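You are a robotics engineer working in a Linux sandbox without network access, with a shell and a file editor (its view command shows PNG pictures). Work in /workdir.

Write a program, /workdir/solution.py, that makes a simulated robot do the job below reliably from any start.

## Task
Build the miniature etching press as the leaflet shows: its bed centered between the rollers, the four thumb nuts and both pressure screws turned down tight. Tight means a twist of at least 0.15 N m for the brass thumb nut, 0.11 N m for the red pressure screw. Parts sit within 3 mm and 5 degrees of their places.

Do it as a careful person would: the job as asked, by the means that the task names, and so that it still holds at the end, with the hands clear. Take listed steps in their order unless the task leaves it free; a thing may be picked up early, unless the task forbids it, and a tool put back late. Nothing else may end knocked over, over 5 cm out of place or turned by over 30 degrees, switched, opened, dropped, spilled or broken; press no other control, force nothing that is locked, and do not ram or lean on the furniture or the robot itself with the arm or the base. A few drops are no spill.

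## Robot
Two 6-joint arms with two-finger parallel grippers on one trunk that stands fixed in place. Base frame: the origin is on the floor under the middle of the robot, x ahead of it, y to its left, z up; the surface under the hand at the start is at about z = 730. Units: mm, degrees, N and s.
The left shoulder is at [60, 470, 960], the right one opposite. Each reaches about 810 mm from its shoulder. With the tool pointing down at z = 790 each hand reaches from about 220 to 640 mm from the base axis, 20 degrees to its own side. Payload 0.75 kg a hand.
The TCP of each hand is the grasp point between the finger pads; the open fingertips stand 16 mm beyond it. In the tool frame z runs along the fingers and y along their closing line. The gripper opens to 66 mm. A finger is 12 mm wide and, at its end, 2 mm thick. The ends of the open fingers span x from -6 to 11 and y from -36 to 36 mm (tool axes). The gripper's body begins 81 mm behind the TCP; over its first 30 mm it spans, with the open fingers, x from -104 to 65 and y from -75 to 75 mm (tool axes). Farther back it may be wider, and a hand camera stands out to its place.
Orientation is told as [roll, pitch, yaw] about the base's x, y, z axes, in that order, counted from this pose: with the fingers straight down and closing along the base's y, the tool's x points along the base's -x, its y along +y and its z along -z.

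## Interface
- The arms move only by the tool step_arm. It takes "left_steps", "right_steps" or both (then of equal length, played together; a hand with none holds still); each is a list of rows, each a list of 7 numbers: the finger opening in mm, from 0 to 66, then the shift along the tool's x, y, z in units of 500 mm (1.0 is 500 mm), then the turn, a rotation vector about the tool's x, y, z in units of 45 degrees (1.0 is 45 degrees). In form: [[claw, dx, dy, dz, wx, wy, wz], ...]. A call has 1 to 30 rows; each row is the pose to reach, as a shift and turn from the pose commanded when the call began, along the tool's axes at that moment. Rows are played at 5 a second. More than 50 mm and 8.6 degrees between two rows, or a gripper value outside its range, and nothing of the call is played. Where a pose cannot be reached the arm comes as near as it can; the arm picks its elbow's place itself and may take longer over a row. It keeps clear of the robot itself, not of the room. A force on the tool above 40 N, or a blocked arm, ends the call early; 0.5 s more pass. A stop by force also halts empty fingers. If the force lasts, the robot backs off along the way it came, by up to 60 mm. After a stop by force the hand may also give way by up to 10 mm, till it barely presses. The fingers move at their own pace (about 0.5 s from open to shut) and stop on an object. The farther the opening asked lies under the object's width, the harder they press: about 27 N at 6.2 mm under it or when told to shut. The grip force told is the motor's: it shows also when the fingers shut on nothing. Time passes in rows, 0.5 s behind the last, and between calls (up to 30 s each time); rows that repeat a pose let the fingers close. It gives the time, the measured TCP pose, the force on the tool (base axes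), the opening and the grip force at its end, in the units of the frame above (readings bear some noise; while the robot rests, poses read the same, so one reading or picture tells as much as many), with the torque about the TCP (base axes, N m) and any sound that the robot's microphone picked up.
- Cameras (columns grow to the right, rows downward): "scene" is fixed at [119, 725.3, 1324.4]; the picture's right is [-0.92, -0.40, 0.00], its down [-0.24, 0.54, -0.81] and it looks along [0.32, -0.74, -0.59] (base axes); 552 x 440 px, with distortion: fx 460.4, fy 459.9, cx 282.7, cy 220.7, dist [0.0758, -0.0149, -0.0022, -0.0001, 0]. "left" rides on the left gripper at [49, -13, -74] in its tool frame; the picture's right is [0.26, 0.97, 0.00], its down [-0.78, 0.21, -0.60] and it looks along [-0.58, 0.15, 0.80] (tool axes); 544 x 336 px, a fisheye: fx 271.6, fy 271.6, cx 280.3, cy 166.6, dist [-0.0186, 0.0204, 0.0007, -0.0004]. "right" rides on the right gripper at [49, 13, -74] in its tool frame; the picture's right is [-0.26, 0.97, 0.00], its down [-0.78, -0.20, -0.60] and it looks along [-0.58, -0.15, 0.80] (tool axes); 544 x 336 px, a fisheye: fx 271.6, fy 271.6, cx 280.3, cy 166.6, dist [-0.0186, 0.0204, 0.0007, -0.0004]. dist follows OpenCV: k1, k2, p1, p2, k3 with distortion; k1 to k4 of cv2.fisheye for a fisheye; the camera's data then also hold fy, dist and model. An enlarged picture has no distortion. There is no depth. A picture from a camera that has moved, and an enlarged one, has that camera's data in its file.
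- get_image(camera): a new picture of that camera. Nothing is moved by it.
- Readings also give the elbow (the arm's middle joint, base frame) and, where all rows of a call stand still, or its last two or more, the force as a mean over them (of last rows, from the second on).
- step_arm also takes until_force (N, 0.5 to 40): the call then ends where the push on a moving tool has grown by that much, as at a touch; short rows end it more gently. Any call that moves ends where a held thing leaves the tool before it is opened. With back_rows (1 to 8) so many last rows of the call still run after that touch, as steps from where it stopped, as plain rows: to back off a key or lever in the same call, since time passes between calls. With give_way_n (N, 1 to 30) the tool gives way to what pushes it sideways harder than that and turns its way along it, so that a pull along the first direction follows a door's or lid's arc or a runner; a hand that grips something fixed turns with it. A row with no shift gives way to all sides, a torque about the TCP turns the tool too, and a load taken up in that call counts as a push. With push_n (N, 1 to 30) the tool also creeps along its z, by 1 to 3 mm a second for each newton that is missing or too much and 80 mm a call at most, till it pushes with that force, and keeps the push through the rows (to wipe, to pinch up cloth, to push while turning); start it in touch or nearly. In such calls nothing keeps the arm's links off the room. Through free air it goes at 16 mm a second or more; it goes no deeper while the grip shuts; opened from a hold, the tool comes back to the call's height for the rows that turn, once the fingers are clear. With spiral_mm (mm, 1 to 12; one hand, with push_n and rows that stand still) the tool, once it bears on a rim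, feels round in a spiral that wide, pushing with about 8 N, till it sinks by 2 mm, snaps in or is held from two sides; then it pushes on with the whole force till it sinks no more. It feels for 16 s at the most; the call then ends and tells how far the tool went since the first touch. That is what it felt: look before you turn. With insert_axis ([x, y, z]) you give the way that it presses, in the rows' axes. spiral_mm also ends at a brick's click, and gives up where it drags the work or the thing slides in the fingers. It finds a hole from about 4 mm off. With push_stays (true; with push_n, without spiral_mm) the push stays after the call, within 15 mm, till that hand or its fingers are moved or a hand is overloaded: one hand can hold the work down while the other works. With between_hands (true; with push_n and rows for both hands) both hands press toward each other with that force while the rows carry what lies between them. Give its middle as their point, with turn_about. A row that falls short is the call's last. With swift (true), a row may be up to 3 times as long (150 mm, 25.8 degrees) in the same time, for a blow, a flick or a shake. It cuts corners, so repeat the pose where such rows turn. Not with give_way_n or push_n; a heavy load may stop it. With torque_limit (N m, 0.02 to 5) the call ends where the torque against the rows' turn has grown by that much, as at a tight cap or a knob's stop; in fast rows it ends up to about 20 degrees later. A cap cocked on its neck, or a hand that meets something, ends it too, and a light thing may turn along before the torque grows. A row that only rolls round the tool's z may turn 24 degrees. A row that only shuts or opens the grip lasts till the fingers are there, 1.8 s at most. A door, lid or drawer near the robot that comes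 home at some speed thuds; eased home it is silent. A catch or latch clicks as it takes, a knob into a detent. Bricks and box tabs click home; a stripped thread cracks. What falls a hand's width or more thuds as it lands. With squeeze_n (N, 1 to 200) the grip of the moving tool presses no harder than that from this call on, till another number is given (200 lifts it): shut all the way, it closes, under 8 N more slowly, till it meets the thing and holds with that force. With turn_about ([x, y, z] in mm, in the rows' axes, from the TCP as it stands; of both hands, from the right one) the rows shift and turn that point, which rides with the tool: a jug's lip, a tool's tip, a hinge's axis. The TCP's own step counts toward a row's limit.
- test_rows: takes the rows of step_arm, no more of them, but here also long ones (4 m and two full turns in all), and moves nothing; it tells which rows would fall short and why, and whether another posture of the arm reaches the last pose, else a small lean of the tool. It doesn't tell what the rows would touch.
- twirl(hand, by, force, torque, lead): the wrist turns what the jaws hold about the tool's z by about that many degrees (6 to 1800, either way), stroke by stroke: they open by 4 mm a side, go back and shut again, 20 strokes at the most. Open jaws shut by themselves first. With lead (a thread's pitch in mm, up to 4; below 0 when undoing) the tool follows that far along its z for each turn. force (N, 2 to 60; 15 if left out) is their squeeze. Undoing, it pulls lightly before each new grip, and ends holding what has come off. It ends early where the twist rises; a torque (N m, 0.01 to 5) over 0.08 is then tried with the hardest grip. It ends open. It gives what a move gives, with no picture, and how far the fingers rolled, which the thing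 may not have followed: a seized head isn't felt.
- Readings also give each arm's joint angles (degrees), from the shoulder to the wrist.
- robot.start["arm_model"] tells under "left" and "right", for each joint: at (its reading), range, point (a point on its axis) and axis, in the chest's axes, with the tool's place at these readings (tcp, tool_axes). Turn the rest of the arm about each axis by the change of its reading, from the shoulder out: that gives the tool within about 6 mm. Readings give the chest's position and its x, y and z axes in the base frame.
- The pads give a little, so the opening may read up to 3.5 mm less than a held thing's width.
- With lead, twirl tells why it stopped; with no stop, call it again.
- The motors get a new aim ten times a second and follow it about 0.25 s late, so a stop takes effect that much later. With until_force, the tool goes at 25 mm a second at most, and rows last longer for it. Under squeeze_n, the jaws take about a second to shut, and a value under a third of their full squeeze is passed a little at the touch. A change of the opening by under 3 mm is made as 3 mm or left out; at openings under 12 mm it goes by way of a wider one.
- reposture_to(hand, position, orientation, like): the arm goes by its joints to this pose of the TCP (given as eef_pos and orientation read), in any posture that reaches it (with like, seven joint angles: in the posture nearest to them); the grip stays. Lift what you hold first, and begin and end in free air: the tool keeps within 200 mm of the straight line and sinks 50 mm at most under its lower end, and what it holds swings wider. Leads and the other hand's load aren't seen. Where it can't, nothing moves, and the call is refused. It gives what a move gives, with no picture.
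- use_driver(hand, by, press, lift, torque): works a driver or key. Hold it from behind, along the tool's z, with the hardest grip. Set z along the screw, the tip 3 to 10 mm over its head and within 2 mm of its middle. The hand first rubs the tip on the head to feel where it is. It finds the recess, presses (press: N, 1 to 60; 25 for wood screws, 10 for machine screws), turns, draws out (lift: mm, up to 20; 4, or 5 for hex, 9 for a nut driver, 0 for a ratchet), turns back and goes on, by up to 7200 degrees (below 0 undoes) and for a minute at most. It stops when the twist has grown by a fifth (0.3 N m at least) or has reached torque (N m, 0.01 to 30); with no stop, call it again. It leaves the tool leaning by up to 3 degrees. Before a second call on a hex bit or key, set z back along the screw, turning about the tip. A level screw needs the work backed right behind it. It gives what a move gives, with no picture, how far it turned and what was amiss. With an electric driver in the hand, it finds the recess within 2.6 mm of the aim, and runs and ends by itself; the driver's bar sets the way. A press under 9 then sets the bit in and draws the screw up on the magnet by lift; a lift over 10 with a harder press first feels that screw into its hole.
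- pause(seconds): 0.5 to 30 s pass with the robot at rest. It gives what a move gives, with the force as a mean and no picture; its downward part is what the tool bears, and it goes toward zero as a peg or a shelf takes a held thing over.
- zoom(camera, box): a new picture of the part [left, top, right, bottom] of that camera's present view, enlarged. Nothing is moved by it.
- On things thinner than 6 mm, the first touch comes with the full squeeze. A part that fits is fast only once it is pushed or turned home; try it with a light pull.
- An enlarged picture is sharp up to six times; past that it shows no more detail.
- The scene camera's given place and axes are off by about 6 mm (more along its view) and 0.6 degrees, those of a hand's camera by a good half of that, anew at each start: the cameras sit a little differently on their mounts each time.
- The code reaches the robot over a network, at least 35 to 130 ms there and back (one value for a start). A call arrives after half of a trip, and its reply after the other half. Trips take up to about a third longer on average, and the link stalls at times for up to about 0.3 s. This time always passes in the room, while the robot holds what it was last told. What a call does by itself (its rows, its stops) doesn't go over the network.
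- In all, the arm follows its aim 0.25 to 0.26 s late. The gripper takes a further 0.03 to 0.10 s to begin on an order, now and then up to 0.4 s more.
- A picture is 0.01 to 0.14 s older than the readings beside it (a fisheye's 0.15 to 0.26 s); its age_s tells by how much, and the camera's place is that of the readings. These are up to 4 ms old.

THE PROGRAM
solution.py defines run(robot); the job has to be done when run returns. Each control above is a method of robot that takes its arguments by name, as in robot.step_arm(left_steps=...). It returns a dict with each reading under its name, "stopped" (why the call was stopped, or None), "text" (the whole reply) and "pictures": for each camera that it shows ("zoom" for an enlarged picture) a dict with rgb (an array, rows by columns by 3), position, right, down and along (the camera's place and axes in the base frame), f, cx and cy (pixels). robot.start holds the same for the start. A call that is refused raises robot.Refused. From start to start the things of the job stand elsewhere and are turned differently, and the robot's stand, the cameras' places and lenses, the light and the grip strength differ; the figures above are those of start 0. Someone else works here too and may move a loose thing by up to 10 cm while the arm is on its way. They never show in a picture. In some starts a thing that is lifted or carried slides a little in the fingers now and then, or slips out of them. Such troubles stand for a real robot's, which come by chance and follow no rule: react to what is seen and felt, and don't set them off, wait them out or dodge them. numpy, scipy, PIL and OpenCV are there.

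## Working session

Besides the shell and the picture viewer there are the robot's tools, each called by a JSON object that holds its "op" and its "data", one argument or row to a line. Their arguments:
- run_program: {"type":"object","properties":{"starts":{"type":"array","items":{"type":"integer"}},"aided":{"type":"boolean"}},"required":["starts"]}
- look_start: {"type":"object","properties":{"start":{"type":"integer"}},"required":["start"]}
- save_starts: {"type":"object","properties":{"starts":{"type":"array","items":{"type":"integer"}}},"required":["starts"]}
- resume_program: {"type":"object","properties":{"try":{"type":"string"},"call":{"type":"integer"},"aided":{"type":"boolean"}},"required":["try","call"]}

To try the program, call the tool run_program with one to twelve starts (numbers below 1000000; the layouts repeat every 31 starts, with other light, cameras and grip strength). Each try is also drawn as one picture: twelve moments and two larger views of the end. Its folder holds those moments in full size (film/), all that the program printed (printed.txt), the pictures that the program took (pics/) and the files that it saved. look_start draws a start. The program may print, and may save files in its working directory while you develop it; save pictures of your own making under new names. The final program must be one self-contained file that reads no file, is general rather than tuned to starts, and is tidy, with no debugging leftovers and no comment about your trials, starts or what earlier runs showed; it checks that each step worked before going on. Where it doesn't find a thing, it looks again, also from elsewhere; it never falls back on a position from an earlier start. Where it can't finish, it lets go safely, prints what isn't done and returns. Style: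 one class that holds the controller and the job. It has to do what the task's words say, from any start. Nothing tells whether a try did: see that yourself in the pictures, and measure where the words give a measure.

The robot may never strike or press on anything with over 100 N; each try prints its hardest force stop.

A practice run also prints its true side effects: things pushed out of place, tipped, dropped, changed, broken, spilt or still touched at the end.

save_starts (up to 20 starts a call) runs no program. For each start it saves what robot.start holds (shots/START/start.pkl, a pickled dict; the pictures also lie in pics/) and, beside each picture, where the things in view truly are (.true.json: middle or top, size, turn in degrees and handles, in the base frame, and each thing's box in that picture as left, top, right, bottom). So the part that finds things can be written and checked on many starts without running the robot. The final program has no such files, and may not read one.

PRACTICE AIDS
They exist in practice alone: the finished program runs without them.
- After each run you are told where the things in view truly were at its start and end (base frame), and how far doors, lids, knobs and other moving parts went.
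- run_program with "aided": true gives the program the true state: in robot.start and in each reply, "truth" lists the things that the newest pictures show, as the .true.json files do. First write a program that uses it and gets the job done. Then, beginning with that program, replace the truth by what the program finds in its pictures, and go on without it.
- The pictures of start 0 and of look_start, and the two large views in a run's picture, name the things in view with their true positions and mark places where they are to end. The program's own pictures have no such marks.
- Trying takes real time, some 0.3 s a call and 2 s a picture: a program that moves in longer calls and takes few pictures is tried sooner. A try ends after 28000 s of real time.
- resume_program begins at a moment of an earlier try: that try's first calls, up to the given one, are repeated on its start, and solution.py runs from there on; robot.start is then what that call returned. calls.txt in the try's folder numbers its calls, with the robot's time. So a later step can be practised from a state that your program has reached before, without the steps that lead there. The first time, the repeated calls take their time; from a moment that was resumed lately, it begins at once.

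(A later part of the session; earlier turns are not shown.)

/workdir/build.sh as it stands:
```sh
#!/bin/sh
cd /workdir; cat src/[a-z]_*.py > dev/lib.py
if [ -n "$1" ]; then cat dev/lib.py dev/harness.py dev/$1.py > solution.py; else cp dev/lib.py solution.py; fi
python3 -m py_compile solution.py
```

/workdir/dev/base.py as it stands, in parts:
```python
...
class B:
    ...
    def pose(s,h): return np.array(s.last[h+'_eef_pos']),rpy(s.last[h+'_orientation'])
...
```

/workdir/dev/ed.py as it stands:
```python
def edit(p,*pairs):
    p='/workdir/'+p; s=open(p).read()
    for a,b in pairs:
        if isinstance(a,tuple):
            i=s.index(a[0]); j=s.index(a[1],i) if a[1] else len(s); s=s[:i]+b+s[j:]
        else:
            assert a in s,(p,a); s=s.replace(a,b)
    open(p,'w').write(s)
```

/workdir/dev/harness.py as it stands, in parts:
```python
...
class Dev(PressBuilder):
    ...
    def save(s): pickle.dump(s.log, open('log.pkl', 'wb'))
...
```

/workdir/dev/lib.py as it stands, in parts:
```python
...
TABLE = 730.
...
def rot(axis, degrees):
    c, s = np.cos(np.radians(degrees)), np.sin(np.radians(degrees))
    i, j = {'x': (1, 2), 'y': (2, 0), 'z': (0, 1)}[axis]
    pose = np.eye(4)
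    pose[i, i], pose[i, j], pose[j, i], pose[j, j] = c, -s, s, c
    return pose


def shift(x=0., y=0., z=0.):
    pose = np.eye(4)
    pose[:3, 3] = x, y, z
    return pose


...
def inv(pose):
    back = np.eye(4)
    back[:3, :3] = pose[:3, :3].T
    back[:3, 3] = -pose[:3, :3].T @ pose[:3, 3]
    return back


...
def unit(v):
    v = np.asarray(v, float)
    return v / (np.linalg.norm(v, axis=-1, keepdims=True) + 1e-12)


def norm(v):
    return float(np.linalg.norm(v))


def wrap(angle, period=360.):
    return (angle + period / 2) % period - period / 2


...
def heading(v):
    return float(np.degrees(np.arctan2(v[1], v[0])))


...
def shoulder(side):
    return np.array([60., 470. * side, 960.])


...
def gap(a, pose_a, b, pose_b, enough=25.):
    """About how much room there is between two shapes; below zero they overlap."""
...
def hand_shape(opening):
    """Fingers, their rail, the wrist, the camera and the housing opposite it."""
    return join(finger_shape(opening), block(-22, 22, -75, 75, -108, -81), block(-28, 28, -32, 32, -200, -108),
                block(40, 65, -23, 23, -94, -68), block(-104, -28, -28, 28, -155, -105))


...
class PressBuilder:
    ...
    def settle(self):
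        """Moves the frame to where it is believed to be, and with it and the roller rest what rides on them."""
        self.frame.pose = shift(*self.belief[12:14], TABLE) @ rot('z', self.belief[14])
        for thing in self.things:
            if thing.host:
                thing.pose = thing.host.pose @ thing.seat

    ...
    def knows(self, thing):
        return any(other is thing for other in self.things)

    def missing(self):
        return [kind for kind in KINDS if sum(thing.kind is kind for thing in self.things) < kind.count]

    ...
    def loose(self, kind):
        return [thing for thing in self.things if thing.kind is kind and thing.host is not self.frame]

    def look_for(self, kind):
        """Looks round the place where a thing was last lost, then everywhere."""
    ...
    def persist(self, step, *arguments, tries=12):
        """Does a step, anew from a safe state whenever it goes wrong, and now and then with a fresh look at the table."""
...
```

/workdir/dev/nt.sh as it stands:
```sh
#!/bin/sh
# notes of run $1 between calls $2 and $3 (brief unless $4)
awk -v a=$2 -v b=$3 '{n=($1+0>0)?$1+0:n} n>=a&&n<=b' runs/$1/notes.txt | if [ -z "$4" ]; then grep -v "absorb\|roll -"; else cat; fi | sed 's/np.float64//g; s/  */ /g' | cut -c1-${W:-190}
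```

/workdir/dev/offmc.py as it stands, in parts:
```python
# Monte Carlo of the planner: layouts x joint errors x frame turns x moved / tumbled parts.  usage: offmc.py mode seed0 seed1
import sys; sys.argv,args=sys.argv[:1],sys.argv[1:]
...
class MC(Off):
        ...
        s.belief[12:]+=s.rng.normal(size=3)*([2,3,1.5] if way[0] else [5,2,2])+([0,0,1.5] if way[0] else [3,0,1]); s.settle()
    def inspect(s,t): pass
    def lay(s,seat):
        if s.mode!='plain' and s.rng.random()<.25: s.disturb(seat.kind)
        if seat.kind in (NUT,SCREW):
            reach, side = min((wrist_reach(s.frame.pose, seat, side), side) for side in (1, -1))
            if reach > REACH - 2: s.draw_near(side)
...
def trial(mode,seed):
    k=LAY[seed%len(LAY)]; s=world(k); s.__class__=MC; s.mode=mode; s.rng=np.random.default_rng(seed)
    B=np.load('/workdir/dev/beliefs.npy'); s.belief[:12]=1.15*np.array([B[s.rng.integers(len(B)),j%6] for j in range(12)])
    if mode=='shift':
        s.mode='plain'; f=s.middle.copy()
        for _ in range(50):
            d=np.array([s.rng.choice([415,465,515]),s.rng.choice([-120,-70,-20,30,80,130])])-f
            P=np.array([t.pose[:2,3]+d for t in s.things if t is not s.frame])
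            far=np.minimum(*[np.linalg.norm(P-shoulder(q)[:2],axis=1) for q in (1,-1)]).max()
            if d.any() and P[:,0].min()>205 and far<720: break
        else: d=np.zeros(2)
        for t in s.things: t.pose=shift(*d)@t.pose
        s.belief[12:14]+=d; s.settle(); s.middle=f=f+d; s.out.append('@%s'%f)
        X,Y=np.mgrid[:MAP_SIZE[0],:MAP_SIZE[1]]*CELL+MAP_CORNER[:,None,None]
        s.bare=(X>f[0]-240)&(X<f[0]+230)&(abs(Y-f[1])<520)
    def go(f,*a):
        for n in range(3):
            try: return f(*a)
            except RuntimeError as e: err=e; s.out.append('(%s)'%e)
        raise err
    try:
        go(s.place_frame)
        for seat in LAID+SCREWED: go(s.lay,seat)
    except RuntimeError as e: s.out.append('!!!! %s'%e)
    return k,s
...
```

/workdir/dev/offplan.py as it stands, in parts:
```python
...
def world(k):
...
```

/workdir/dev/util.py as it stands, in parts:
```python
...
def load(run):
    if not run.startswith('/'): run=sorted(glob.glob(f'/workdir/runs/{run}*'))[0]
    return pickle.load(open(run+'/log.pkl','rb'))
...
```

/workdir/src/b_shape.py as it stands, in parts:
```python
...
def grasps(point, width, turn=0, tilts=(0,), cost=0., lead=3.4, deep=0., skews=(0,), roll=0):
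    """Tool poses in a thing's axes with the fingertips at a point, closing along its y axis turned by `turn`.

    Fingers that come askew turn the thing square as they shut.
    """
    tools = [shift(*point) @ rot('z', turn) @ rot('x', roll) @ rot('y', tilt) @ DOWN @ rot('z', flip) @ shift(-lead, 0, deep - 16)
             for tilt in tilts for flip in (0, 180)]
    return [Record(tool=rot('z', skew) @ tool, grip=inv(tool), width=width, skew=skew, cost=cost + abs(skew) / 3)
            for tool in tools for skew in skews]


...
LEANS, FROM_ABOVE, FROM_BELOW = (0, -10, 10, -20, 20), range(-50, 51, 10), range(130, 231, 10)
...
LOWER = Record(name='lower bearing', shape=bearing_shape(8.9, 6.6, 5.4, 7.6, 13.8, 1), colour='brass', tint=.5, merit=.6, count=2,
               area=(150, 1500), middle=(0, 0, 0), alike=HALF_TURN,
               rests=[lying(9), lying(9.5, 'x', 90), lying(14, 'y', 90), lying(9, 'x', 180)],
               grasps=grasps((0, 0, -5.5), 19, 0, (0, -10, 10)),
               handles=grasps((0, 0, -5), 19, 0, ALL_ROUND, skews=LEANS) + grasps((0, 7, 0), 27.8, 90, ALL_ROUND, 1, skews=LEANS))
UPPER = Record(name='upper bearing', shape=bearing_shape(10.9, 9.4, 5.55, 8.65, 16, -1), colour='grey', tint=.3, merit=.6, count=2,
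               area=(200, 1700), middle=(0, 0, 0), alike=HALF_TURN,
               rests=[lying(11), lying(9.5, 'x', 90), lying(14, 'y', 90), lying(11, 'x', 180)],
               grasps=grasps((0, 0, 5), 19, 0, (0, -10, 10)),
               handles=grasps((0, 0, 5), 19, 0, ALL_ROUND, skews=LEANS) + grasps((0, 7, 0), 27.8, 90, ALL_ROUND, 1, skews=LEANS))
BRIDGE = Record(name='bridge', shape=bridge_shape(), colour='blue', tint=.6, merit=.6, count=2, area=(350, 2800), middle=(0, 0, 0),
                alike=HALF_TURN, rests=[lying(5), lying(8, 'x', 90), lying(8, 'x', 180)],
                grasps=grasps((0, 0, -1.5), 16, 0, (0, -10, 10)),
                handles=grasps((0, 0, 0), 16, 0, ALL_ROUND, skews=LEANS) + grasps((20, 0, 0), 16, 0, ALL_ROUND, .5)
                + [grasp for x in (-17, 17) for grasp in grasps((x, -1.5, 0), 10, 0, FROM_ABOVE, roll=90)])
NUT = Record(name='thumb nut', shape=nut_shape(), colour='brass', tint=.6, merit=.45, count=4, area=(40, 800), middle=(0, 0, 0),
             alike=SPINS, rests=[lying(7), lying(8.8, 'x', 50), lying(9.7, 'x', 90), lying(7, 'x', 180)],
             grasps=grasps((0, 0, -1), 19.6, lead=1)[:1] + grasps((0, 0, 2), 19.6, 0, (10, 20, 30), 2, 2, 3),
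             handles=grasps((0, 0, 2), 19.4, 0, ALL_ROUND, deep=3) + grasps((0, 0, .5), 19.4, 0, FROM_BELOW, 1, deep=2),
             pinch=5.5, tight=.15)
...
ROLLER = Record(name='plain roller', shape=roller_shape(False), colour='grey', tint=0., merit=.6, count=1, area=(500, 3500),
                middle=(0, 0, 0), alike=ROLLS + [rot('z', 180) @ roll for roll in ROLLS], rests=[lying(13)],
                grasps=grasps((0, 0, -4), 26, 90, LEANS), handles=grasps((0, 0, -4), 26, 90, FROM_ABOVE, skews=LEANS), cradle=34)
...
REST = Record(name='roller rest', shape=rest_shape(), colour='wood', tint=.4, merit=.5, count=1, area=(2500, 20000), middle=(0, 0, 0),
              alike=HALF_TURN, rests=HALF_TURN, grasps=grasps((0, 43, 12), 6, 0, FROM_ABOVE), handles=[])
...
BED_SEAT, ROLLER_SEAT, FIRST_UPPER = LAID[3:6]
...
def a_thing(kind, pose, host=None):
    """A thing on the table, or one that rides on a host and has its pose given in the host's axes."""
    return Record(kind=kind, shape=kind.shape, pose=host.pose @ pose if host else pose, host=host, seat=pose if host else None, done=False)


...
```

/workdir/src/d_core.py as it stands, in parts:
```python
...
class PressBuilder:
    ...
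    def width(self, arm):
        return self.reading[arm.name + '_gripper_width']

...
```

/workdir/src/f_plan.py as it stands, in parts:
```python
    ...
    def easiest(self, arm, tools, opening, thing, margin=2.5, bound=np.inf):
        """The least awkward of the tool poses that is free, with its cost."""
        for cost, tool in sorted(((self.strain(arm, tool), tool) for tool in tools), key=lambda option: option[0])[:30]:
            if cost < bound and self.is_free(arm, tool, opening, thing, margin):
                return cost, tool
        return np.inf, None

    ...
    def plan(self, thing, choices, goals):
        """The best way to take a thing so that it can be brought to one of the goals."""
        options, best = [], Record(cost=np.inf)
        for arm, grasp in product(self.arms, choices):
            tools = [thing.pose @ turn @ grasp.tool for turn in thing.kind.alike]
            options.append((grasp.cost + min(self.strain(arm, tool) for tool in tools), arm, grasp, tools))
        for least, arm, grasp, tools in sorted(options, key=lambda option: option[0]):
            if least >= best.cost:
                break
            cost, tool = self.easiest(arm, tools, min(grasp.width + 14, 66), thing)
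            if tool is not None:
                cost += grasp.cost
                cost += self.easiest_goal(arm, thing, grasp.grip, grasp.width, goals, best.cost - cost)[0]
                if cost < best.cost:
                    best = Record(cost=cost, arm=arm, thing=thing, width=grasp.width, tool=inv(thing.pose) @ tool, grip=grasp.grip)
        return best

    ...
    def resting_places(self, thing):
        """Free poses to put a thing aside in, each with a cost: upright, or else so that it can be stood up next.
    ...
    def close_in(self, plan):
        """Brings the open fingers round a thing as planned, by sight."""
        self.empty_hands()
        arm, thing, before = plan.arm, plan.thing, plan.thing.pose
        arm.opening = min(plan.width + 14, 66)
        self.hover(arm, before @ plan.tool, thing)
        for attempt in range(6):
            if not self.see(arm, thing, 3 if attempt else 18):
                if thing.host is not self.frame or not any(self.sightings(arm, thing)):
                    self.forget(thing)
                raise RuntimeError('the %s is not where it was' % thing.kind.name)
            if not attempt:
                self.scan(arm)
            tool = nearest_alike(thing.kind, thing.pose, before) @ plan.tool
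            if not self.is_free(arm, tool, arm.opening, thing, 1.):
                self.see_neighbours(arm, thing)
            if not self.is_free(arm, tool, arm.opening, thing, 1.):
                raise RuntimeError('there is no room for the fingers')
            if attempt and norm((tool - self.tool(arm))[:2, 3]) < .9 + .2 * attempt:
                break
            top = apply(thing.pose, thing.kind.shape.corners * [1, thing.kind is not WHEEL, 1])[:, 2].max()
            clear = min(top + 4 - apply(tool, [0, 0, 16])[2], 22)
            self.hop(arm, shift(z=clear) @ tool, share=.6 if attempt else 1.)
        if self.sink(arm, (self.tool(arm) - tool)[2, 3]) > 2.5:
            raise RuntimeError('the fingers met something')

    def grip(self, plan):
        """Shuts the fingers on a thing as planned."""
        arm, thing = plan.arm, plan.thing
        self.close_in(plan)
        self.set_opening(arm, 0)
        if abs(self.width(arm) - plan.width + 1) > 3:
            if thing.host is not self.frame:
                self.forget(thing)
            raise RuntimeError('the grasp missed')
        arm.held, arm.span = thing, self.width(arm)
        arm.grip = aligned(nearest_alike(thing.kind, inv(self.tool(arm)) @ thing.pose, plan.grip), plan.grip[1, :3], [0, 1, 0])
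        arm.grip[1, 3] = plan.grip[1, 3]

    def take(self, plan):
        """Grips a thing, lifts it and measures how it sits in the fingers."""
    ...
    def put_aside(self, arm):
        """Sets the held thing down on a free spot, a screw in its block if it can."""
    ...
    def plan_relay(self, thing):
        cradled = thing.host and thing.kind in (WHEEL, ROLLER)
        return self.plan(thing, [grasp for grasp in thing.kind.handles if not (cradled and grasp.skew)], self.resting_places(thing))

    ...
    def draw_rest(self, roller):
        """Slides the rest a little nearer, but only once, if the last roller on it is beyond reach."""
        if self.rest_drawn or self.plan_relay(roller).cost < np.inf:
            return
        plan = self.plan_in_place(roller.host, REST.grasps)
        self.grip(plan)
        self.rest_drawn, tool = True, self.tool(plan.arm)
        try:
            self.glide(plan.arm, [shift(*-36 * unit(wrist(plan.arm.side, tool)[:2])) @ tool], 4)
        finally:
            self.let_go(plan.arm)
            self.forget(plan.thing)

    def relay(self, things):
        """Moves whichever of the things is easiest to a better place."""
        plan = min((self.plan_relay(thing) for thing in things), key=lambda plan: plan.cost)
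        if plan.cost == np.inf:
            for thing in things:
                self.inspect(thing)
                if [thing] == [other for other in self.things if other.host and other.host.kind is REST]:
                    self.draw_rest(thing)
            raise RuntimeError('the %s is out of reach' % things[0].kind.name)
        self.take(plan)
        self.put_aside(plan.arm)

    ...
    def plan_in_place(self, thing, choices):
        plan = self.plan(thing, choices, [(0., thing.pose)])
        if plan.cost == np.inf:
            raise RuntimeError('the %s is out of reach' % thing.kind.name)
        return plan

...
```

```bash
cd /workdir; python3 - <<'E'
exec(open('dev/ed.py').read())
edit('src/f_plan.py',("""                if [thing] == [other for other in self.things if other.host and other.host.kind is REST]:
                    self.draw_rest(thing)
""","""                if thing.kind is ROLLER and thing.host and thing.host.kind is REST and self.knows(thing):
                    self.draw_rest(thing)
"""),("if the last roller on it is beyond reach","if the plain roller lies on it beyond reach"))
E
cat > dev/x21.py <<'E'
def run(robot):
    s=Dev(robot,'056_start24/state_420'); s.rest_drawn=False
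    real=s.plan_relay
    s.plan_relay=lambda t: real(t) if s.rest_drawn else Record(cost=np.inf)
    try: s.persist(s.lay, ROLLER_SEAT)
    finally: s.save()
E
./build.sh x21; sed -n 418,424p runs/056_start24/calls.txt | cut -c1-100
```

```text
418 546.6 s step_arm
419 546.7 s zoom
420 546.9 s zoom
421 548.4 s step_arm
422 550.3 s reposture_to
423 551.3 s step_arm
424 553.7 s reposture_to
```

{"op": "resume_program", "data": {
  "try": "056_start24",
  "call": 420,
  "aided": true
}}

```text
start 24: the program crashed; ended at 658 s after 70 calls; force stops 0; side effects: none; picture: runs/057_start24/film.png
truly, at the start (base frame, mm): handwheel roller middle [627.0, -179.0, 755.0], turned -67.0 degrees; miniature press bed middle [550.0, 184.0, 734.0], turned -87.0 degrees; plain steel roller middle [685.0, -143.0, 755.0], turned -67.0 degrees; brass lower bearing middle [668.0, 251.0, 739.0], turned -118.0 degrees; black upper bearing middle [714.0, 363.0, 741.0], turned -88.0 degrees; press bridge middle [414.0, 99.0, 736.0], turned 23.0 degrees; brass lower bearing middle [465.0, 265.0, 739.0], turned -158.0 degrees; black upper bearing middle [647.0, 355.0, 741.0], turned -139.0 degrees; press bridge middle [395.0, 18.0, 736.0], turned 73.0 degrees; brass thumb nut middle [422.0, -81.0, 737.0], turned -151.0 degrees; brass thumb nut middle [369.0, -38.0, 737.0], turned -92.0 degrees; red pressure screw middle [553.0, -320.0, 758.0], turned -114.0 degrees; brass thumb nut middle [507.0, -85.0, 737.0], turned -67.0 degrees; brass thumb nut middle [495.0, -185.0, 737.0], turned -93.0 degrees; red pressure screw middle [533.0, -367.0, 758.0], turned -114.0 degrees; miniature press frame middle [565.0, 30.0, 782.0], turned -90.0 degrees
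truly, at the end (base frame, mm): handwheel roller middle [366.0, 18.0, 759.0], turned -89.0 degrees; miniature press bed middle [365.0, 27.0, 776.0], turned -89.0 degrees; plain steel roller middle [365.0, 27.0, 793.0], turned -89.0 degrees; brass lower bearing middle [365.0, 70.0, 756.0], turned -89.0 degrees; black upper bearing middle [714.0, 363.0, 741.0], turned -88.0 degrees; press bridge middle [444.0, 492.0, 736.0], turned 100.0 degrees; brass lower bearing middle [367.0, -15.0, 756.0], turned -89.0 degrees; black upper bearing middle [647.0, 355.0, 741.0], turned -139.0 degrees; press bridge middle [482.0, 344.0, 736.0], turned 59.0 degrees; brass thumb nut middle [422.0, -81.0, 737.0], turned -151.0 degrees; brass thumb nut middle [484.0, -279.0, 737.0], turned -139.0 degrees; red pressure screw middle [553.0, -320.0, 758.0], turned -114.0 degrees; brass thumb nut middle [507.0, -85.0, 737.0], turned -67.0 degrees; brass thumb nut middle [495.0, -185.0, 737.0], turned -93.0 degrees; red pressure screw middle [533.0, -367.0, 758.0], turned -114.0 degrees; miniature press frame middle [366.0, 27.0, 781.0], turned -89.0 degrees
450 once more: the plain roller is out of reach
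Traceback (most recent call last):
  File "solution.py", line 2117, in run
    try: s.persist(s.lay, ROLLER_SEAT)
         ~~~~~~~~~^^^^^^^^^^^^^^^^^^^^
  File "solution.py", line 2069, in persist
    r = super().persist(watched, *a, **k); s.mark(step.__name__ + ' ' + (a[0].kind.name if a and hasattr(a[0], 'kind') else '')); return r
                                           ~~~~~~^^^^^^^^^^^^^^^^^^^^^^^^^^^^^^^^^^^^^^^^^^^^^^^^^^^^^^^^^^^^^^^^^^^^^^^^^^^^^^^
  File "solution.py", line 2106, in mark
    with open('state_%d.pkl' % s.n, 'wb') as f: Pk(f).dump(state)
                                                ~~~~~~~~~~^^^^^^^
AttributeError: Can't get local object 'run.<locals>.<lambda>'
```

```bash
cd /workdir; W=150 dev/nt.sh 057_start24 420 475 | grep -v "hop err"; python3 - <<'E'
import pickle
L=pickle.load(open('runs/057_start24/log.pkl','rb')); last=None
for n,name,kw,r,st in L:
    tr=r.get('truth')
    if tr:
        tr=sum(tr.values(),[]) if isinstance(tr,dict) else tr
        o=[(t['name'],t['centre'],t['yaw']) for t in tr if 'rest' in t['name'] or 'plain' in t['name']]
        if o and o!=last: print(n,o); last=o
E
```

```text
426 see roller rest s0.70 n544 t0.93 b0.02 [-8.79 9.39 5.32 3.37 1.37 0.67]
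430 see roller rest s0.65 n406 t0.92 b0.02 [ 1.74 -3.15 -2.45 2.24 2.24 0.38]
433 see roller rest s0.71 n238 t0.95 b0.02 [ 1.19 0.34 0.06 1.98 1.46 -0.35]
435 see roller rest s0.67 n383 t0.88 b0.06 [-0.67 -2.15 0.18 -0.06 0.57 -0.54]
437 see roller rest s0.71 n246 t0.98 b0.00 [ 1.22 1.72 -1.68 -0.54 0.19 -0.38]
439 see roller rest s0.66 n378 t0.89 b0.06 [-1.64 -1.65 0.93 0.1 0.46 0.81]
441 see roller rest s0.72 n240 t0.99 b0.00 [ 1.69 2.41 -1.01 -0.4 0.68 -0.66]
444 sink 19.0 short -0.8 moved [ -0.69 -0.85 -19.78] F [-10.7, -5.9, 4.9]
450 rise 40 [ 3.04 1.03 45.03]
450 let go roller rest [-0.1 0. 0. ] [0.1 0.2 0.2] [0. 0.6 0.3] [ 2.7 1.4 45.1]
450 !!!! FAILED RuntimeError('the plain roller is out of reach') t 601.5 ['lay', 'fetch', 'relay']
453 rise 97 [-1.02 0.38 95.49]
457 id +roller re s0.71 n560 b0.00 i0.99 t0.94 w0.85 [ 616.94 -163.51 730. ]
457 -- take right plain roller [ 647.52 -148.66 755. ] cost 2.6 tilt 30 t 608.8
461 see roller rest s0.81 n276 t0.84 b0.06 [ 0.66 -4.57 -2.1 -0.2 -0.29 -1.13]
464 see roller rest s0.76 n169 t0.76 b0.12 [ 0.5 -0.87 0.27 -1.41 0.47 -0.09]
466 see roller rest s0.77 n185 t0.80 b0.11 [-0.11 0.96 0.36 0.34 0.74 -0. ]
469 sink 20.4 short -0.3 moved [ -0.21 -0.94 -20.7 ] F [-7.8, -4.6, 3.3]
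471 rise 40 [-3.08 0.7 29.02]
472 held plain rol s0.90 n141 change [ 0.13 -0.11 -0.76 -1.18 0. 0.04] pos [ 1.58 -0.13 12.87] w 25.2
472 -- insert right plain roller [ 0. 0. 64.2] t 633.7
420 [('plain steel roller', [685.0, -143.0, 755.0], -67.0)]
424 [('plain steel roller', [685.0, -143.0, 755.0], -67.0), ('roller rest', [652.0, -155.0, 743.0], -67.0)]
445 [('plain steel roller', [685.0, -143.0, 755.0], -67.0), ('roller rest', [652.0, -154.0, 743.0], -67.0)]
446 [('plain steel roller', [658.0, -155.0, 755.0], -66.0), ('roller rest', [625.0, -166.0, 743.0], -66.0)]
448 [('plain steel roller', [658.0, -155.0, 755.0], -66.0), ('roller rest', [625.0, -167.0, 743.0], -66.0)]
449 [('plain steel roller', [657.0, -156.0, 755.0], -66.0), ('roller rest', [625.0, -167.0, 743.0], -66.0)]
471 [('plain steel roller', [654.0, -157.0, 784.0], -66.0), ('roller rest', [625.0, -167.0, 743.0], -66.0)]
473 [('plain steel roller', [651.0, -159.0, 865.0], -66.0), ('roller rest', [625.0, -167.0, 743.0], -66.0)]
474 [('plain steel roller', [360.0, 27.0, 872.0], -89.0)]
475 [('plain steel roller', [361.0, 27.0, 852.0], -89.0)]
478 [('plain steel roller', [362.0, 29.0, 830.0], -89.0)]
479 [('plain steel roller', [363.0, 27.0, 798.0], -89.0)]
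482 [('plain steel roller', [364.0, 27.0, 797.0], -89.0)]
484 [('plain steel roller', [364.0, 27.0, 794.0], -89.0)]
485 [('plain steel roller', [364.0, 27.0, 793.0], -89.0)]
486 [('plain steel roller', [365.0, 27.0, 793.0], -89.0)]
```

```bash
cd /workdir; ./build.sh; cd dev; sed -i 's/s.rng.choice(\[415,465,515\])/s.rng.choice([415,465,515,565])/; s/far<720/far<740/; s/X>f\[0\]-240/X>f[0]-248/' offmc.py; grep -n "240" offplan.py; sed -i 's/f\[0\]-240/f[0]-248/' offplan.py; python3 - <<'E'
import re
p='offmc.py'; t=open(p).read()
t=t.replace("    def inspect(s,t): pass\n","""    def inspect(s,t): pass
    def draw_rest(s,r):
        if s.rest_drawn or s.plan_relay(r).cost<np.inf: return
        p=s.plan_in_place(r.host,REST.grasps); s.rest_drawn=True; r.host.pose=shift(*-30*unit((r.host.pose[:3,3]-shoulder(p.arm.side))[:2]))@r.host.pose; s.settle(); s.out.append('DRAWREST')
""").replace("s.mode=mode;","s.mode=mode; s.rest_drawn=False;")
open(p,'w').write(t)
E
(python3 offmc.py plain 62 93 > /tmp/mc1.txt 2>&1 &) ; python3 offmc.py shift 0 40 > /tmp/mc2.txt 2>&1; sleep 5; wc -l /tmp/mc?.txt; grep -h '!!!!\|DRAWREST\|Error' /tmp/mc?.txt | cut -c1-900
```

```text
52:    s.bare=(X>f[0]-240)&(X<f[0]+230)&(abs(Y-f[1])<520)
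   41 /tmp/mc1.txt
   41 /tmp/mc2.txt
   82 total
IndexError: list index out of range
4 L4 10s [322. -10.   3.] @[515  80] FRAME l->[318.  80.] r:thumb(412,-56)c0.0 t0 A(400,-260,737 t0) r:thumb(358,-93)c0.0 t0 A(400,-180,737 t0) r:thumb(327,-17)c0.1 t0 A(440,-320,737 t0) FRAME l->[318. -13.] l:lower(468,375)c1.1 t10 r574 t10 l:lower(663,298)c2.5 t10 A(520,420,739 t0) l:lower(520,420)c0.1 t0 r515 t0 r:handw(511,-70)c2.0 t20 r530 t0 l:bed(485,264)c0.6 t10 r516 t10 r:plain(569,-107)c1.5 t14 r503 t10 l:upper(625,407)c1.1 t10 r579 t10 l:upper(368,424)c0.0 t0 r519 t0 l:bridg(329,359)c1.2 t10 r577 t10 (the bridge is out of reach) (the bridge is out of reach) (the bridge is out of reach) !!!! the bridge is out of reach
8 L8 3s [320. -17.   4.] @[515 -20] r:bridg(368,-54)c0.0 t0 A(400,-260,735 t0) l:lower(374,29)c0.0 t0 A(440,340,739 t0) FRAME r->[318. -20.] l:lower(440,340)c1.2 t10 r582 t10 (the lower bearing is out of reach) (the lower bearing is out of reach) (the lower bearing is out of reach) !!!! the lower bearing is out of reach
13 L13 6s [323. -16.   3.] @[515  30] r:thumb(324,-21)c0.0 t0 A(420,-260,737 t0) FRAME l->[318.  30.] r:thumb(405,-74)c0.0 t0 A(400,-180,737 t0) r:thumb(336,-73)c0.0 t0 A(400,-360,737 t0) FRAME l->[318. -16.] l:lower(474,316)c1.2 t10 r582 t10 (the lower bearing is out of reach) (the lower bearing is out of reach) (the lower bearing is out of reach) !!!! the lower bearing is out of reach
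IndexError: list index out of range
```

```bash
cd /workdir/dev; tail -22 /tmp/mc1.txt | cut -c1-200; ls ../shots | tr '\n' ' '; sed -n 1,60p offplan.py | cut -c1-220
```

```text
81 L19 12s [327. -15.   5.] l:bridg(354,158)c0.1 t0 A(440,460,735 t0) r:thumb(351,88)c2.4 t20 A(380,-280,737 t0) FRAME l->[318.  80.] r:thumb(436,-18)c1.2 t10 A(400,-340,737 t0) FRAME l->[321. -17.] l
82 L20 10s [313. -14.   1.] FRAME l->[312.  80.] r:thumb(311,-92)c0.0 t0 A(460,-240,737 t0) r:thumb(375,-17)c0.0 t0 A(400,-280,737 t0) FRAME l->[309. -13.] l:lower(574,241)c1.0 t10 r573 t10 l:lower(34
83 L21 17s [312. -12.   1.] FRAME l->[312.  80.] r:lower(415,-54)c0.0 t0 A(400,-300,739 t0) r:thumb(249,-90)c0.2 t0 A(320,-220,737 t0) r:thumb(255,-25)c1.3 t0 A(260,-200,737 t0) FRAME l->[312. -14.] r
84 L22 15s [310.  56.   2.] r:thumb(234,71)c0.5 t0 A(420,-280,737 t0) FRAME l->[312.  80.] FRAME l->[312.  54.] l:lower(553,251)c0.0 t0 r527 t0 l:lower(538,53)c3.6 t20 A(520,460,739 t0) l:lower(520,46
85 L23 10s [314. -13.   1.] FRAME l->[312. 130.] r:thumb(383,-19)c0.0 t0 A(400,-180,737 t0) r:thumb(266,-82)c0.0 t0 A(420,-260,737 t0) r:thumb(320,-2)c0.0 t0 A(340,-220,737 t0) r:thumb(343,-63)c0.6 t0
86 L24 11s [371.  30.   2.] r:thumb(369,-38)c0.0 t0 A(460,-340,737 t0) l:bridg(414,99)c0.0 t0 A(520,420,735 t0) l:bridg(395,18)c0.2 t0 A(480,340,735 t0) FRAME l->[370.  30.] l:lower(465,265)c0.5 t10 r
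87 L25 9s [311. -16.   5.] FRAME r->[312. -70.] l:bed(406,91)c0.0 t0 A(380,320,734 t0) r:lower(238,56)c1.1 t0 A(520,-460,739 t0) FRAME r->[314. -14.] r:lower(520,-460)c0.1 t0 r492 t0 l:lower(536,79)c2
88 L26 14s [312. -17.   3.] r:thumb(262,3)c0.0 t0 A(360,-300,737 t0) FRAME r->[312.  80.] r:thumb(386,-58)c0.0 t0 A(340,-220,737 t0) r:thumb(263,-100)c0.2 t0 A(420,-220,737 t0) FRAME l->[314. -14.] l:
89 L27 12s [312. -12.   1.] l:upper(287,9)c0.0 t0 A(420,260,741 t0) FRAME r->[312. -70.] FRAME r->[313. -14.] l:lower(357,145)c0.8 t10 r571 t10 l:lower(309,215)c0.0 t0 r512 t0 r:handw(450,-238)c0.0 t0
90 L28 11s [377.  24.   7.] r:lower(432,-64)c0.1 t0 A(460,-280,739 t0) FRAME r->[370. -20.] FRAME r->[374.  24.] r:lower(460,-280)c0.0 t0 r561 t0 l:lower(390,168)c0.1 t0 r517 t0 r:handw(566,-198)c0.6 
91 L29 12s [311. -11.   3.] l:lower(340,142)c0.0 t0 A(480,440,739 t0) FRAME l->[312.  80.] FRAME l->[311. -13.] l:lower(480,440)c0.9 t10 r573 t10 l:lower(357,453)c0.0 t0 r511 t0 r:handw(530,-75)c0.9 t
Traceback (most recent call last):
  File "/workdir/dev/offmc.py", line 74, in <module>
    t=time.time(); k,s=trial(args[0],seed)
                       ~~~~~^^^^^^^^^^^^^^
  File "/workdir/dev/offmc.py", line 48, in trial
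    k=LAY[seed%len(LAY)]; s=world(k); s.__class__=MC; s.mode=mode; s.rest_drawn=False; s.rng=np.random.default_rng(seed)
                            ~~~~~^^^
  File "/workdir/dev/offplan.py", line 50, in world
    else: add(BLOCK,placed(sc[0].pose,[*sc[0].pose[:2,3],TABLE])@shift(y=-26)@rot('z',90))
                           ~~^^^
IndexError: list index out of range
0 1 10 11 12 13 14 15 16 17 18 19 2 20 21 22 23 24 25 26 27 28 29 3 30 4 5 6 7 8 9 import sys,json,pickle,time
sys.path.insert(0,'/workdir/dev')
from lib import *
np.set_printoptions(precision=0,suppress=True,linewidth=200)
NAMES={'handwheel roller':WHEEL,'miniature press bed':BED,'plain steel roller':ROLLER,'brass lower bearing':LOWER,'black upper bearing':UPPER,'press bridge':BRIDGE,'brass thumb nut':NUT,'red pressure screw':SCREW,'screw 
FR={0:(515,30),5:(465,80),3:(515,-120),4:(415,30),8:(465,80),11:(515,-20),13:(415,-20),14:(415,80),16:(515,-20),30:(515,130)}
class R: Refused=ValueError
class Off(PressBuilder):
    def take(s,plan):
        a=plan.arm; t=plan.thing
        s.out.append('%s:%s(%d,%d)c%.1f t%d'%(a.name[0],t.kind.name.split()[0][:5],*t.pose[:2,3],plan.cost,angle(-(t.pose@plan.tool)[:3,2],UP)))
        a.held,a.span,a.grip=t,plan.width-1,plan.grip; t.host=None
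    def put_aside(s,arm):
        t=arm.held
        _,g=s.easiest_goal(arm,t,arm.grip,arm.span,s.resting_places(t))
        if g is None: raise RuntimeError('no place')
        t.pose=g; arm.held=None; s.out.append('ASIDE(%d,%d,%d)'%tuple(g[:3,3]))
    def move_frame(s,way):
        arm,o,h,way=s.handle_for(way)
        b=s.in_the_way(s.frame.pose,way,9)
        if b: raise RuntimeError('way blocked by '+b[0].kind.name)
        s.belief[12:14]+=way; s.settle(); s.out.append('FRAME %s->%s'%(arm.name[0],s.belief[12:14]))
    def lay(s,seat):
        arm=s.fetch(seat); t=arm.held; arm.held=None
        tool=arm.goal@inv(arm.grip)
        s.out.append('r%d t%d'%(norm(wrist(arm.side,shift(z=seat.entry)@tool)),angle(-tool[:3,2],UP)))
        t.host=s.frame; t.seat=inv(s.frame.pose)@arm.goal; t.done=True; s.settle()
    def look_for(s,k): pass
def world(k):
    r=R(); r.start=pickle.load(open(f'/workdir/shots/{k}/start.pkl','rb'))
    s=Off(r); seen={}; s.out=[]
    for c in('scene','left','right'):
        for t in json.load(open(f'/workdir/shots/{k}/pics/000_{c}.true.json'))['things']:
            seen[(t['name'],tuple(t['centre']))]=t
    T=list(seen.values())
    f=FR.get(k) or [t['centre'][:2] for t in T if 'frame' in t['name']][0]
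    s.frame=a_thing(FRAME,None); s.things=[s.frame]; s.belief[12:14]=f; s.settle(); s.middle=np.array(f)
    add=lambda kind,p: s.things.append(a_thing(kind,p))
    for t in T:
        kind=NAMES.get(t['name'])
        if kind is None or kind is BLOCK: continue
        rest=lying(25) if kind in(WHEEL,ROLLER) else kind.rests[1 if kind is SCREW and t['tilt']>50 else 0]
        p=shift(*t['centre'][:2],TABLE)@rot('z',t['yaw']+90)@rest
        if kind is WHEEL: p=p@shift(y=10)
        add(kind,p)
    w,ro=s.loose(WHEEL)[0],s.loose(ROLLER)[0]
    add(REST,placed(w.pose,[*(w.pose+ro.pose)[:2,3]/2,TABLE]))
    sc=[t for t in s.loose(SCREW) if t.pose[2,2]>.9]
    if len(sc)==2: add(BLOCK,shift(*(sc[0].pose+sc[1].pose)[:2,3]/2,TABLE)@rot('z',heading((sc[0].pose-sc[1].pose)[:2,3])))
    else: add(BLOCK,placed(sc[0].pose,[*sc[0].pose[:2,3],TABLE])@shift(y=-26)@rot('z',90))
    X,Y=np.mgrid[:MAP_SIZE[0],:MAP_SIZE[1]]*CELL+MAP_CORNER[:,None,None]
    s.bare=(X>f[0]-248)&(X<f[0]+230)&(abs(Y-f[1])<520)
    return s
if __name__=='__main__':
    for k in map(int,sys.argv[1:]) if sys.argv[1:] else range(20):
        s=world(k); t=time.time()
        try:
            s.place_frame()
            for seat in LAID+SCREWED: s.lay(seat)
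        except RuntimeError as e: s.out.append('!!!! %s'%e)
```

```bash
cd /workdir/dev; sed -i 's/^LAY=sorted(.*/&[:30]/' offmc.py; python3 - <<'E'
from offplan import *
R_=[]
for k in range(30):
    s=world(k)
    d=[(min(norm((t.pose[:3,3]-shoulder(q))[:2]) for q in (1,-1)),t.kind.name) for t in s.things]
    R_.append((round(max(d)[0]),max(d)[1],k,tuple(s.middle)))
for r in sorted(R_)[::-1][:12]: print(r)
E
```

```text
(713, 'upper bearing', 1, (np.float64(515.0), np.float64(30.0)))
(710, 'upper bearing', 17, (np.float64(465.0), np.float64(30.0)))
(707, 'upper bearing', 7, (np.float64(515.0), np.float64(-20.0)))
(705, 'plain roller', 24, (np.float64(565.0), np.float64(30.0)))
(687, 'bed', 3, (np.int64(515), np.int64(-120)))
(683, 'upper bearing', 28, (np.float64(565.0), np.float64(-20.0)))
(682, 'lower bearing', 14, (np.int64(415), np.int64(80)))
(679, 'plain roller', 23, (np.float64(465.0), np.float64(130.0)))
(679, 'lower bearing', 5, (np.int64(465), np.int64(80)))
(676, 'plain roller', 19, (np.float64(515.0), np.float64(80.0)))
(675, 'plain roller', 29, (np.float64(465.0), np.float64(80.0)))
(670, 'lower bearing', 13, (np.int64(415), np.int64(-20)))
```

```bash
cd /workdir/dev; cat > t_far3.py <<'E'
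from offplan import *
s=world(0); B=np.load('beliefs.npy'); rng=np.random.default_rng(0)
for kind in (LOWER,UPPER,BRIDGE,NUT):
  out=[]
  for d in (680,700,715,730,745):
    ok=0;N=9
    for yaw in range(0,180,20):
        s.belief[:12]=np.array([B[rng.integers(len(B)),j%6] for j in range(12)])
        t=a_thing(kind,shift(60+d*.95,470-d*.312,TABLE)@rot('z',yaw)@kind.rests[0]); s.things=[s.frame,t]
        s.belief[12:14]=312,-14; s.settle()
        ok+=s.plan_relay(t).cost<np.inf
    out.append((d,int(ok)))
  print(kind.name,out,flush=True)
E
time python3 t_far3.py
```

```text
lower bearing [(680, 9), (700, 9), (715, 8), (730, 4), (745, 0)]
upper bearing [(680, 9), (700, 9), (715, 9), (730, 8), (745, 0)]
bridge [(680, 7), (700, 5), (715, 5), (730, 3), (745, 0)]
thumb nut [(680, 0), (700, 0), (715, 0), (730, 0), (745, 0)]
real	0m42.546s
user	0m42.505s
sys	0m0.090s
```

```bash
cd /workdir; python3 - <<'E'
exec(open('dev/ed.py').read())
edit('src/b_shape.py',("""    return [Record(tool=rot('z', skew) @ tool, grip=inv(tool), width=width, skew=skew, cost=cost + abs(skew) / 3)
            for tool in tools for skew in skews]
""","""    return [Record(tool=rot('z', skew) @ tool, grip=inv(tool), width=width, opening=min(width + max(14, .7 * abs(skew)), 66),
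                   skew=skew, cost=cost + abs(skew) / 3) for tool in tools for skew in skews]
"""),
("""                + [grasp for x in (-17, 17) for grasp in grasps((x, -1.5, 0), 10, 0, FROM_ABOVE, roll=90)])
""","""                + grasps((0, 0, 0), 16, 0, FROM_ABOVE, skews=(-40, 40, -60, 60))
                + [grasp for x in (-17, 17) for grasp in grasps((x, -1.5, 0), 10, 0, FROM_ABOVE, roll=90)])
"""))
edit('src/f_plan.py',("self.easiest(arm, tools, min(grasp.width + 14, 66), thing)","self.easiest(arm, tools, grasp.opening, thing)"),
("""                    best = Record(cost=cost, arm=arm, thing=thing, width=grasp.width, tool=inv(thing.pose) @ tool, grip=grasp.grip)
""","""                    best = Record(cost=cost, arm=arm, thing=thing, grasp=grasp, tool=inv(thing.pose) @ tool)
"""),
("arm.opening = min(plan.width + 14, 66)","arm.opening = plan.grasp.opening"),
("""        arm, thing = plan.arm, plan.thing
        self.close_in(plan)""","""        arm, thing, grip = plan.arm, plan.thing, plan.grasp.grip
        self.close_in(plan)"""),
("abs(self.width(arm) - plan.width + 1)","abs(self.width(arm) - plan.grasp.width + 1)"),
("""@ thing.pose, plan.grip), plan.grip[1, :3], [0, 1, 0])
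        arm.grip[1, 3] = plan.grip[1, 3]""","""@ thing.pose, grip), grip[1, :3], [0, 1, 0])
        arm.grip[1, 3] = grip[1, 3]"""))
E
grep -n "plan\.\(width\|grip\)" src/*.py dev/harness.py dev/off*.py dev/x19.py; sed -i 's/plan.width-1,plan.grip/plan.grasp.width-1,plan.grasp.grip/' dev/offplan.py; ./build.sh; cd dev; sed -i 's/(LOWER,UPPER,BRIDGE,NUT)/(BRIDGE,)/' t_far3.py; python3 t_far3.py; python3 - <<'E'
from offplan import *
for k in range(30):
    s=world(k)
    for t in s.loose(BRIDGE):
        d=norm((t.pose[:3,3]-shoulder(1))[:2]); a=abs(wrap(heading(t.pose[:2,0])-heading((t.pose[:3,3]-shoulder(1))[:2]))); a=min(a,180-a)
        if d>530 and t.pose[1,3]>50: print(k,round(d),round(a))
E
```

```text
dev/offplan.py:12:        a.held,a.span,a.grip=t,plan.width-1,plan.grip; t.host=None
bridge [(680, 9), (700, 9), (715, 9), (730, 3), (745, 0)]
1 601 36
1 601 76
3 661 52
4 631 56
6 546 44
10 569 29
12 618 1
15 614 1
18 566 23
27 590 17
28 535 48
29 588 63
```

```bash
cd /workdir; cat > dev/x22.py <<'E'
def run(robot):
    s=Dev(robot)
    try:
        s.persist(s.calibrate); s.persist(s.survey)
        for k,sk in enumerate((60,60,40,60)):
            def step():
                if BRIDGE in s.missing(): s.look_for(BRIDGE)
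                t=max(s.loose(BRIDGE),key=lambda t:norm((t.pose[:3,3]-shoulder(1))[:2]))
                p=s.plan(t,[g for g in BRIDGE.handles if abs(g.skew)==sk and (k>1 or g.tool[2,2]>-.9)],s.resting_places(t))
                print(k,sk,p.cost)
                s.take(p); s.put_aside(p.arm)
            s.persist(step,tries=3)
    finally: s.save()
E
./build.sh x22
```

```text
(no output)
```

{"op": "run_program", "data": {
  "starts": [1,3],
  "aided": true
}}

```text
start 1: the program ran to its end; ended at 255 s after 202 calls; force stops 0; side effects: none; picture: runs/058_start1/film.png
truly, at the start (base frame, mm): handwheel roller middle [582.0, -178.0, 755.0], turned -82.0 degrees; miniature press bed middle [537.0, 205.0, 734.0], turned -84.0 degrees; plain steel roller middle [648.0, -158.0, 755.0], turned -82.0 degrees; brass lower bearing middle [529.0, 379.0, 739.0], turned -123.0 degrees; black upper bearing middle [406.0, 282.0, 741.0], turned -50.0 degrees; press bridge middle [560.0, 136.0, 736.0], turned -88.0 degrees; brass lower bearing middle [387.0, 208.0, 739.0], turned 127.0 degrees; black upper bearing middle [739.0, 252.0, 741.0], turned 33.0 degrees; press bridge middle [659.0, 422.0, 736.0], turned -19.0 degrees; brass thumb nut middle [429.0, -98.0, 737.0], turned -74.0 degrees; brass thumb nut middle [388.0, -21.0, 737.0], turned -91.0 degrees; red pressure screw middle [490.0, -243.0, 758.0], turned -95.0 degrees; brass thumb nut middle [371.0, -202.0, 737.0], turned -99.0 degrees; brass thumb nut middle [503.0, -137.0, 737.0], turned -103.0 degrees; red pressure screw middle [485.0, -294.0, 758.0], turned -95.0 degrees; miniature press frame middle [515.0, 30.0, 782.0], turned -90.0 degrees
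truly, at the end (base frame, mm): handwheel roller middle [582.0, -178.0, 755.0], turned -82.0 degrees; miniature press bed middle [537.0, 205.0, 734.0], turned -84.0 degrees; plain steel roller middle [648.0, -158.0, 755.0], turned -82.0 degrees; brass lower bearing middle [529.0, 379.0, 739.0], turned -123.0 degrees; black upper bearing middle [406.0, 282.0, 741.0], turned -50.0 degrees; press bridge middle [515.0, 463.0, 736.0], turned 90.0 degrees; brass lower bearing middle [387.0, 208.0, 739.0], turned 127.0 degrees; black upper bearing middle [739.0, 252.0, 741.0], turned 33.0 degrees; press bridge middle [388.0, 400.0, 736.0], turned -90.0 degrees; brass thumb nut middle [429.0, -98.0, 737.0], turned -74.0 degrees; brass thumb nut middle [388.0, -21.0, 737.0], turned -91.0 degrees; red pressure screw middle [490.0, -243.0, 758.0], turned -95.0 degrees; brass thumb nut middle [371.0, -202.0, 737.0], turned -99.0 degrees; brass thumb nut middle [503.0, -137.0, 737.0], turned -103.0 degrees; red pressure screw middle [485.0, -294.0, 758.0], turned -95.0 degrees; screw block middle [488.0, -269.0, 741.0], turned -95.0 degrees
0 60 24.15508140323247
1 60 24.295946239375628
2 40 13.336717647118686
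3 60 20.017165096057536

start 3: the program crashed; ended at 199 s after 161 calls; force stops 0; side effects: ep bridge0 is still touched; picture: runs/058_start3/film.png
truly, at the start (base frame, mm): handwheel roller middle [587.0, -328.0, 755.0], turned -85.0 degrees; miniature press bed middle [570.0, 10.0, 734.0], turned -83.0 degrees; plain steel roller middle [654.0, -312.0, 755.0], turned -85.0 degrees; brass lower bearing middle [425.0, 84.0, 739.0], turned 142.0 degrees; black upper bearing middle [363.0, 18.0, 741.0], turned -45.0 degrees; press bridge middle [406.0, 170.0, 736.0], turned 113.0 degrees; brass lower bearing middle [339.0, 243.0, 739.0], turned 71.0 degrees; black upper bearing middle [486.0, 189.0, 741.0], turned -148.0 degrees; press bridge middle [627.0, 130.0, 736.0], turned 7.0 degrees; brass thumb nut middle [492.0, -292.0, 737.0], turned -121.0 degrees; brass thumb nut middle [518.0, -334.0, 737.0], turned -106.0 degrees; red pressure screw middle [492.0, -431.0, 758.0], turned -99.0 degrees; brass thumb nut middle [368.0, -335.0, 737.0], turned -69.0 degrees; brass thumb nut middle [378.0, -430.0, 737.0], turned -61.0 degrees; red pressure screw middle [483.0, -482.0, 758.0], turned -99.0 degrees; screw block middle [488.0, -456.0, 741.0], turned -99.0 degrees
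truly, at the end (base frame, mm): handwheel roller middle [587.0, -328.0, 755.0], turned -85.0 degrees; miniature press bed middle [570.0, 10.0, 734.0], turned -83.0 degrees; plain steel roller middle [654.0, -312.0, 755.0], turned -85.0 degrees; brass lower bearing middle [425.0, 84.0, 739.0], turned 142.0 degrees; black upper bearing middle [363.0, 18.0, 741.0], turned -45.0 degrees; press bridge middle [406.0, 169.0, 737.0], turned 114.0 degrees; brass lower bearing middle [339.0, 243.0, 739.0], turned 71.0 degrees; black upper bearing middle [486.0, 189.0, 741.0], turned -148.0 degrees; press bridge middle [403.0, 348.0, 736.0], turned -30.0 degrees; brass thumb nut middle [492.0, -292.0, 737.0], turned -121.0 degrees; red pressure screw middle [492.0, -431.0, 758.0], turned -99.0 degrees; brass thumb nut middle [368.0, -335.0, 737.0], turned -69.0 degrees; brass thumb nut middle [378.0, -430.0, 737.0], turned -61.0 degrees; red pressure screw middle [483.0, -482.0, 758.0], turned -99.0 degrees; screw block middle [488.0, -456.0, 741.0], turned -99.0 degrees; miniature press frame middle [515.0, -120.0, 782.0], turned -90.0 degrees
0 60 24.50845512169335
1 60 23.84189244684725
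130 once more: the fingers met something
1 60 23.840957282526485
144 once more: the fingers met something
1 60 23.83714186432678
161 once more: the fingers met something
Traceback (most recent call last):
  File "solution.py", line 2125, in run
    s.persist(step,tries=3)
    ~~~~~~~~~^^^^^^^^^^^^^^
  File "solution.py", line 2070, in persist
    r = super().persist(watched, *a, **k); s.mark(step.__name__ + ' ' + (a[0].kind.name if a and hasattr(a[0], 'kind') else '')); return r
  File "solution.py", line 1941, in persist
    raise RuntimeError(trouble)
RuntimeError: the fingers met something
```

```bash
cd /workdir; W=150 dev/nt.sh 058_start3 112 131; cd dev; python3 - <<'E'
from lib import *
for skew,op in ((20,30),(40,44),(40,50),(40,66),(50,66),(55,66),(60,58),(60,66)):
    print(skew,op,[round(float(min(gap(hand_shape(op),shift(z=u)@g.tool,BRIDGE.shape,np.eye(4),10) for u in (0,5,10) for g in grasps((0,0,0),16,0,(t,),skews=(skew,)))),1) for t in (0,20,30,40,50)])
E
```

```text
112 hop err [-1.49 2.98 -1.55] [-0.28 0.44 -0.52] droop [-0.29 0.25 1.09 -0.05 -0.29 0.05]
114 sink 8.4 short 4.1 moved [ 0.78 -0.19 -4.28] F [-11.0, 3.6, 17.3]
118 rise 40 [ 3.7 -0.28 40.81]
118 let go bridge [-0.1 0. 0.1] [ 0.8 -0.3 0.3] [-0.7 0.7 0.1] [ 4.1 -0.5 40.8]
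119 see bridge s0.84 n271 t0.87 b0.00 [-0.92 -0.87 3.62 -0.06 -0.3 -0.32]
119 put at [400. 340. 735.]
119 ==== MARK step t 132.0
119 -- take left bridge [403.57 168.41 735. ] cost 23.8 tilt 30 t 132.0
123 see bridge s0.81 n222 t0.89 b0.00 [-0.1 3.91 -1.91 1.87 -0.15 0.21]
125 hop err [ 0.08 2.63 -2.67] [ 0.12 -0.13 0.25] droop [-0.25 0.43 1. 0.04 -0.09 -0.25]
126 see bridge s0.95 n288 t0.73 b0.00 [-0. -0.06 0.43 1.01 0.36 0.13]
127 hop err [-0.05 -0.45 0.07] [-0.04 0.04 0.04] droop [-0.22 0.47 0.93 0.02 -0.04 -0.26]
128 see bridge s0.94 n231 t0.71 b0.00 [ 0.12 -0.07 0.04 0.32 0.29 -0.03]
130 sink 13.9 short 3.9 moved [ 0.71 -0.29 -9.99] F [-6.3, 6.1, 13.1]
130 !!!! FAILED RuntimeError('the fingers met something') t 150.4 ['step', 'take', 'take', 'grip', 'close_in']
20 30 [3.5, 3.0, 2.0, 1.1, -0.2]
40 44 [3.8, 2.2, 1.7, -0.5, -2.5]
40 50 [5.9, 4.6, 2.4, 0.9, -1.4]
40 66 [9.8, 7.8, 6.0, 3.9, 1.8]
50 66 [6.9, 4.7, 2.5, 0.9, -1.7]
55 66 [4.5, 2.3, 0.7, -0.7, -2.7]
60 58 [1.5, -1.0, -1.3, -2.6, -4.3]
60 66 [2.4, 0.6, -0.5, -2.1, -3.5]
```

```bash
cd /workdir; python3 - <<'E'
exec(open('dev/ed.py').read())
edit('src/b_shape.py',("opening=min(width + max(14, .7 * abs(skew)), 66)","opening=min(width + (14 if abs(skew) < 30 else 50), 66)"),
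("grasps((0, 0, 0), 16, 0, FROM_ABOVE, skews=(-40, 40, -60, 60))","grasps((0, 0, 0), 16, 0, (-40, -30, 30, 40), skews=(-35, 35, -48, 48))"))
E
./build.sh; awk 'length>140' solution.py; cd dev; sed -i 's/(680,700,715,730,745)/(640,660,680,700,715)/' t_far3.py; python3 t_far3.py; cd ..; ./build.sh full
```

```text
bridge [(640, 9), (660, 9), (680, 9), (700, 7), (715, 7)]
```

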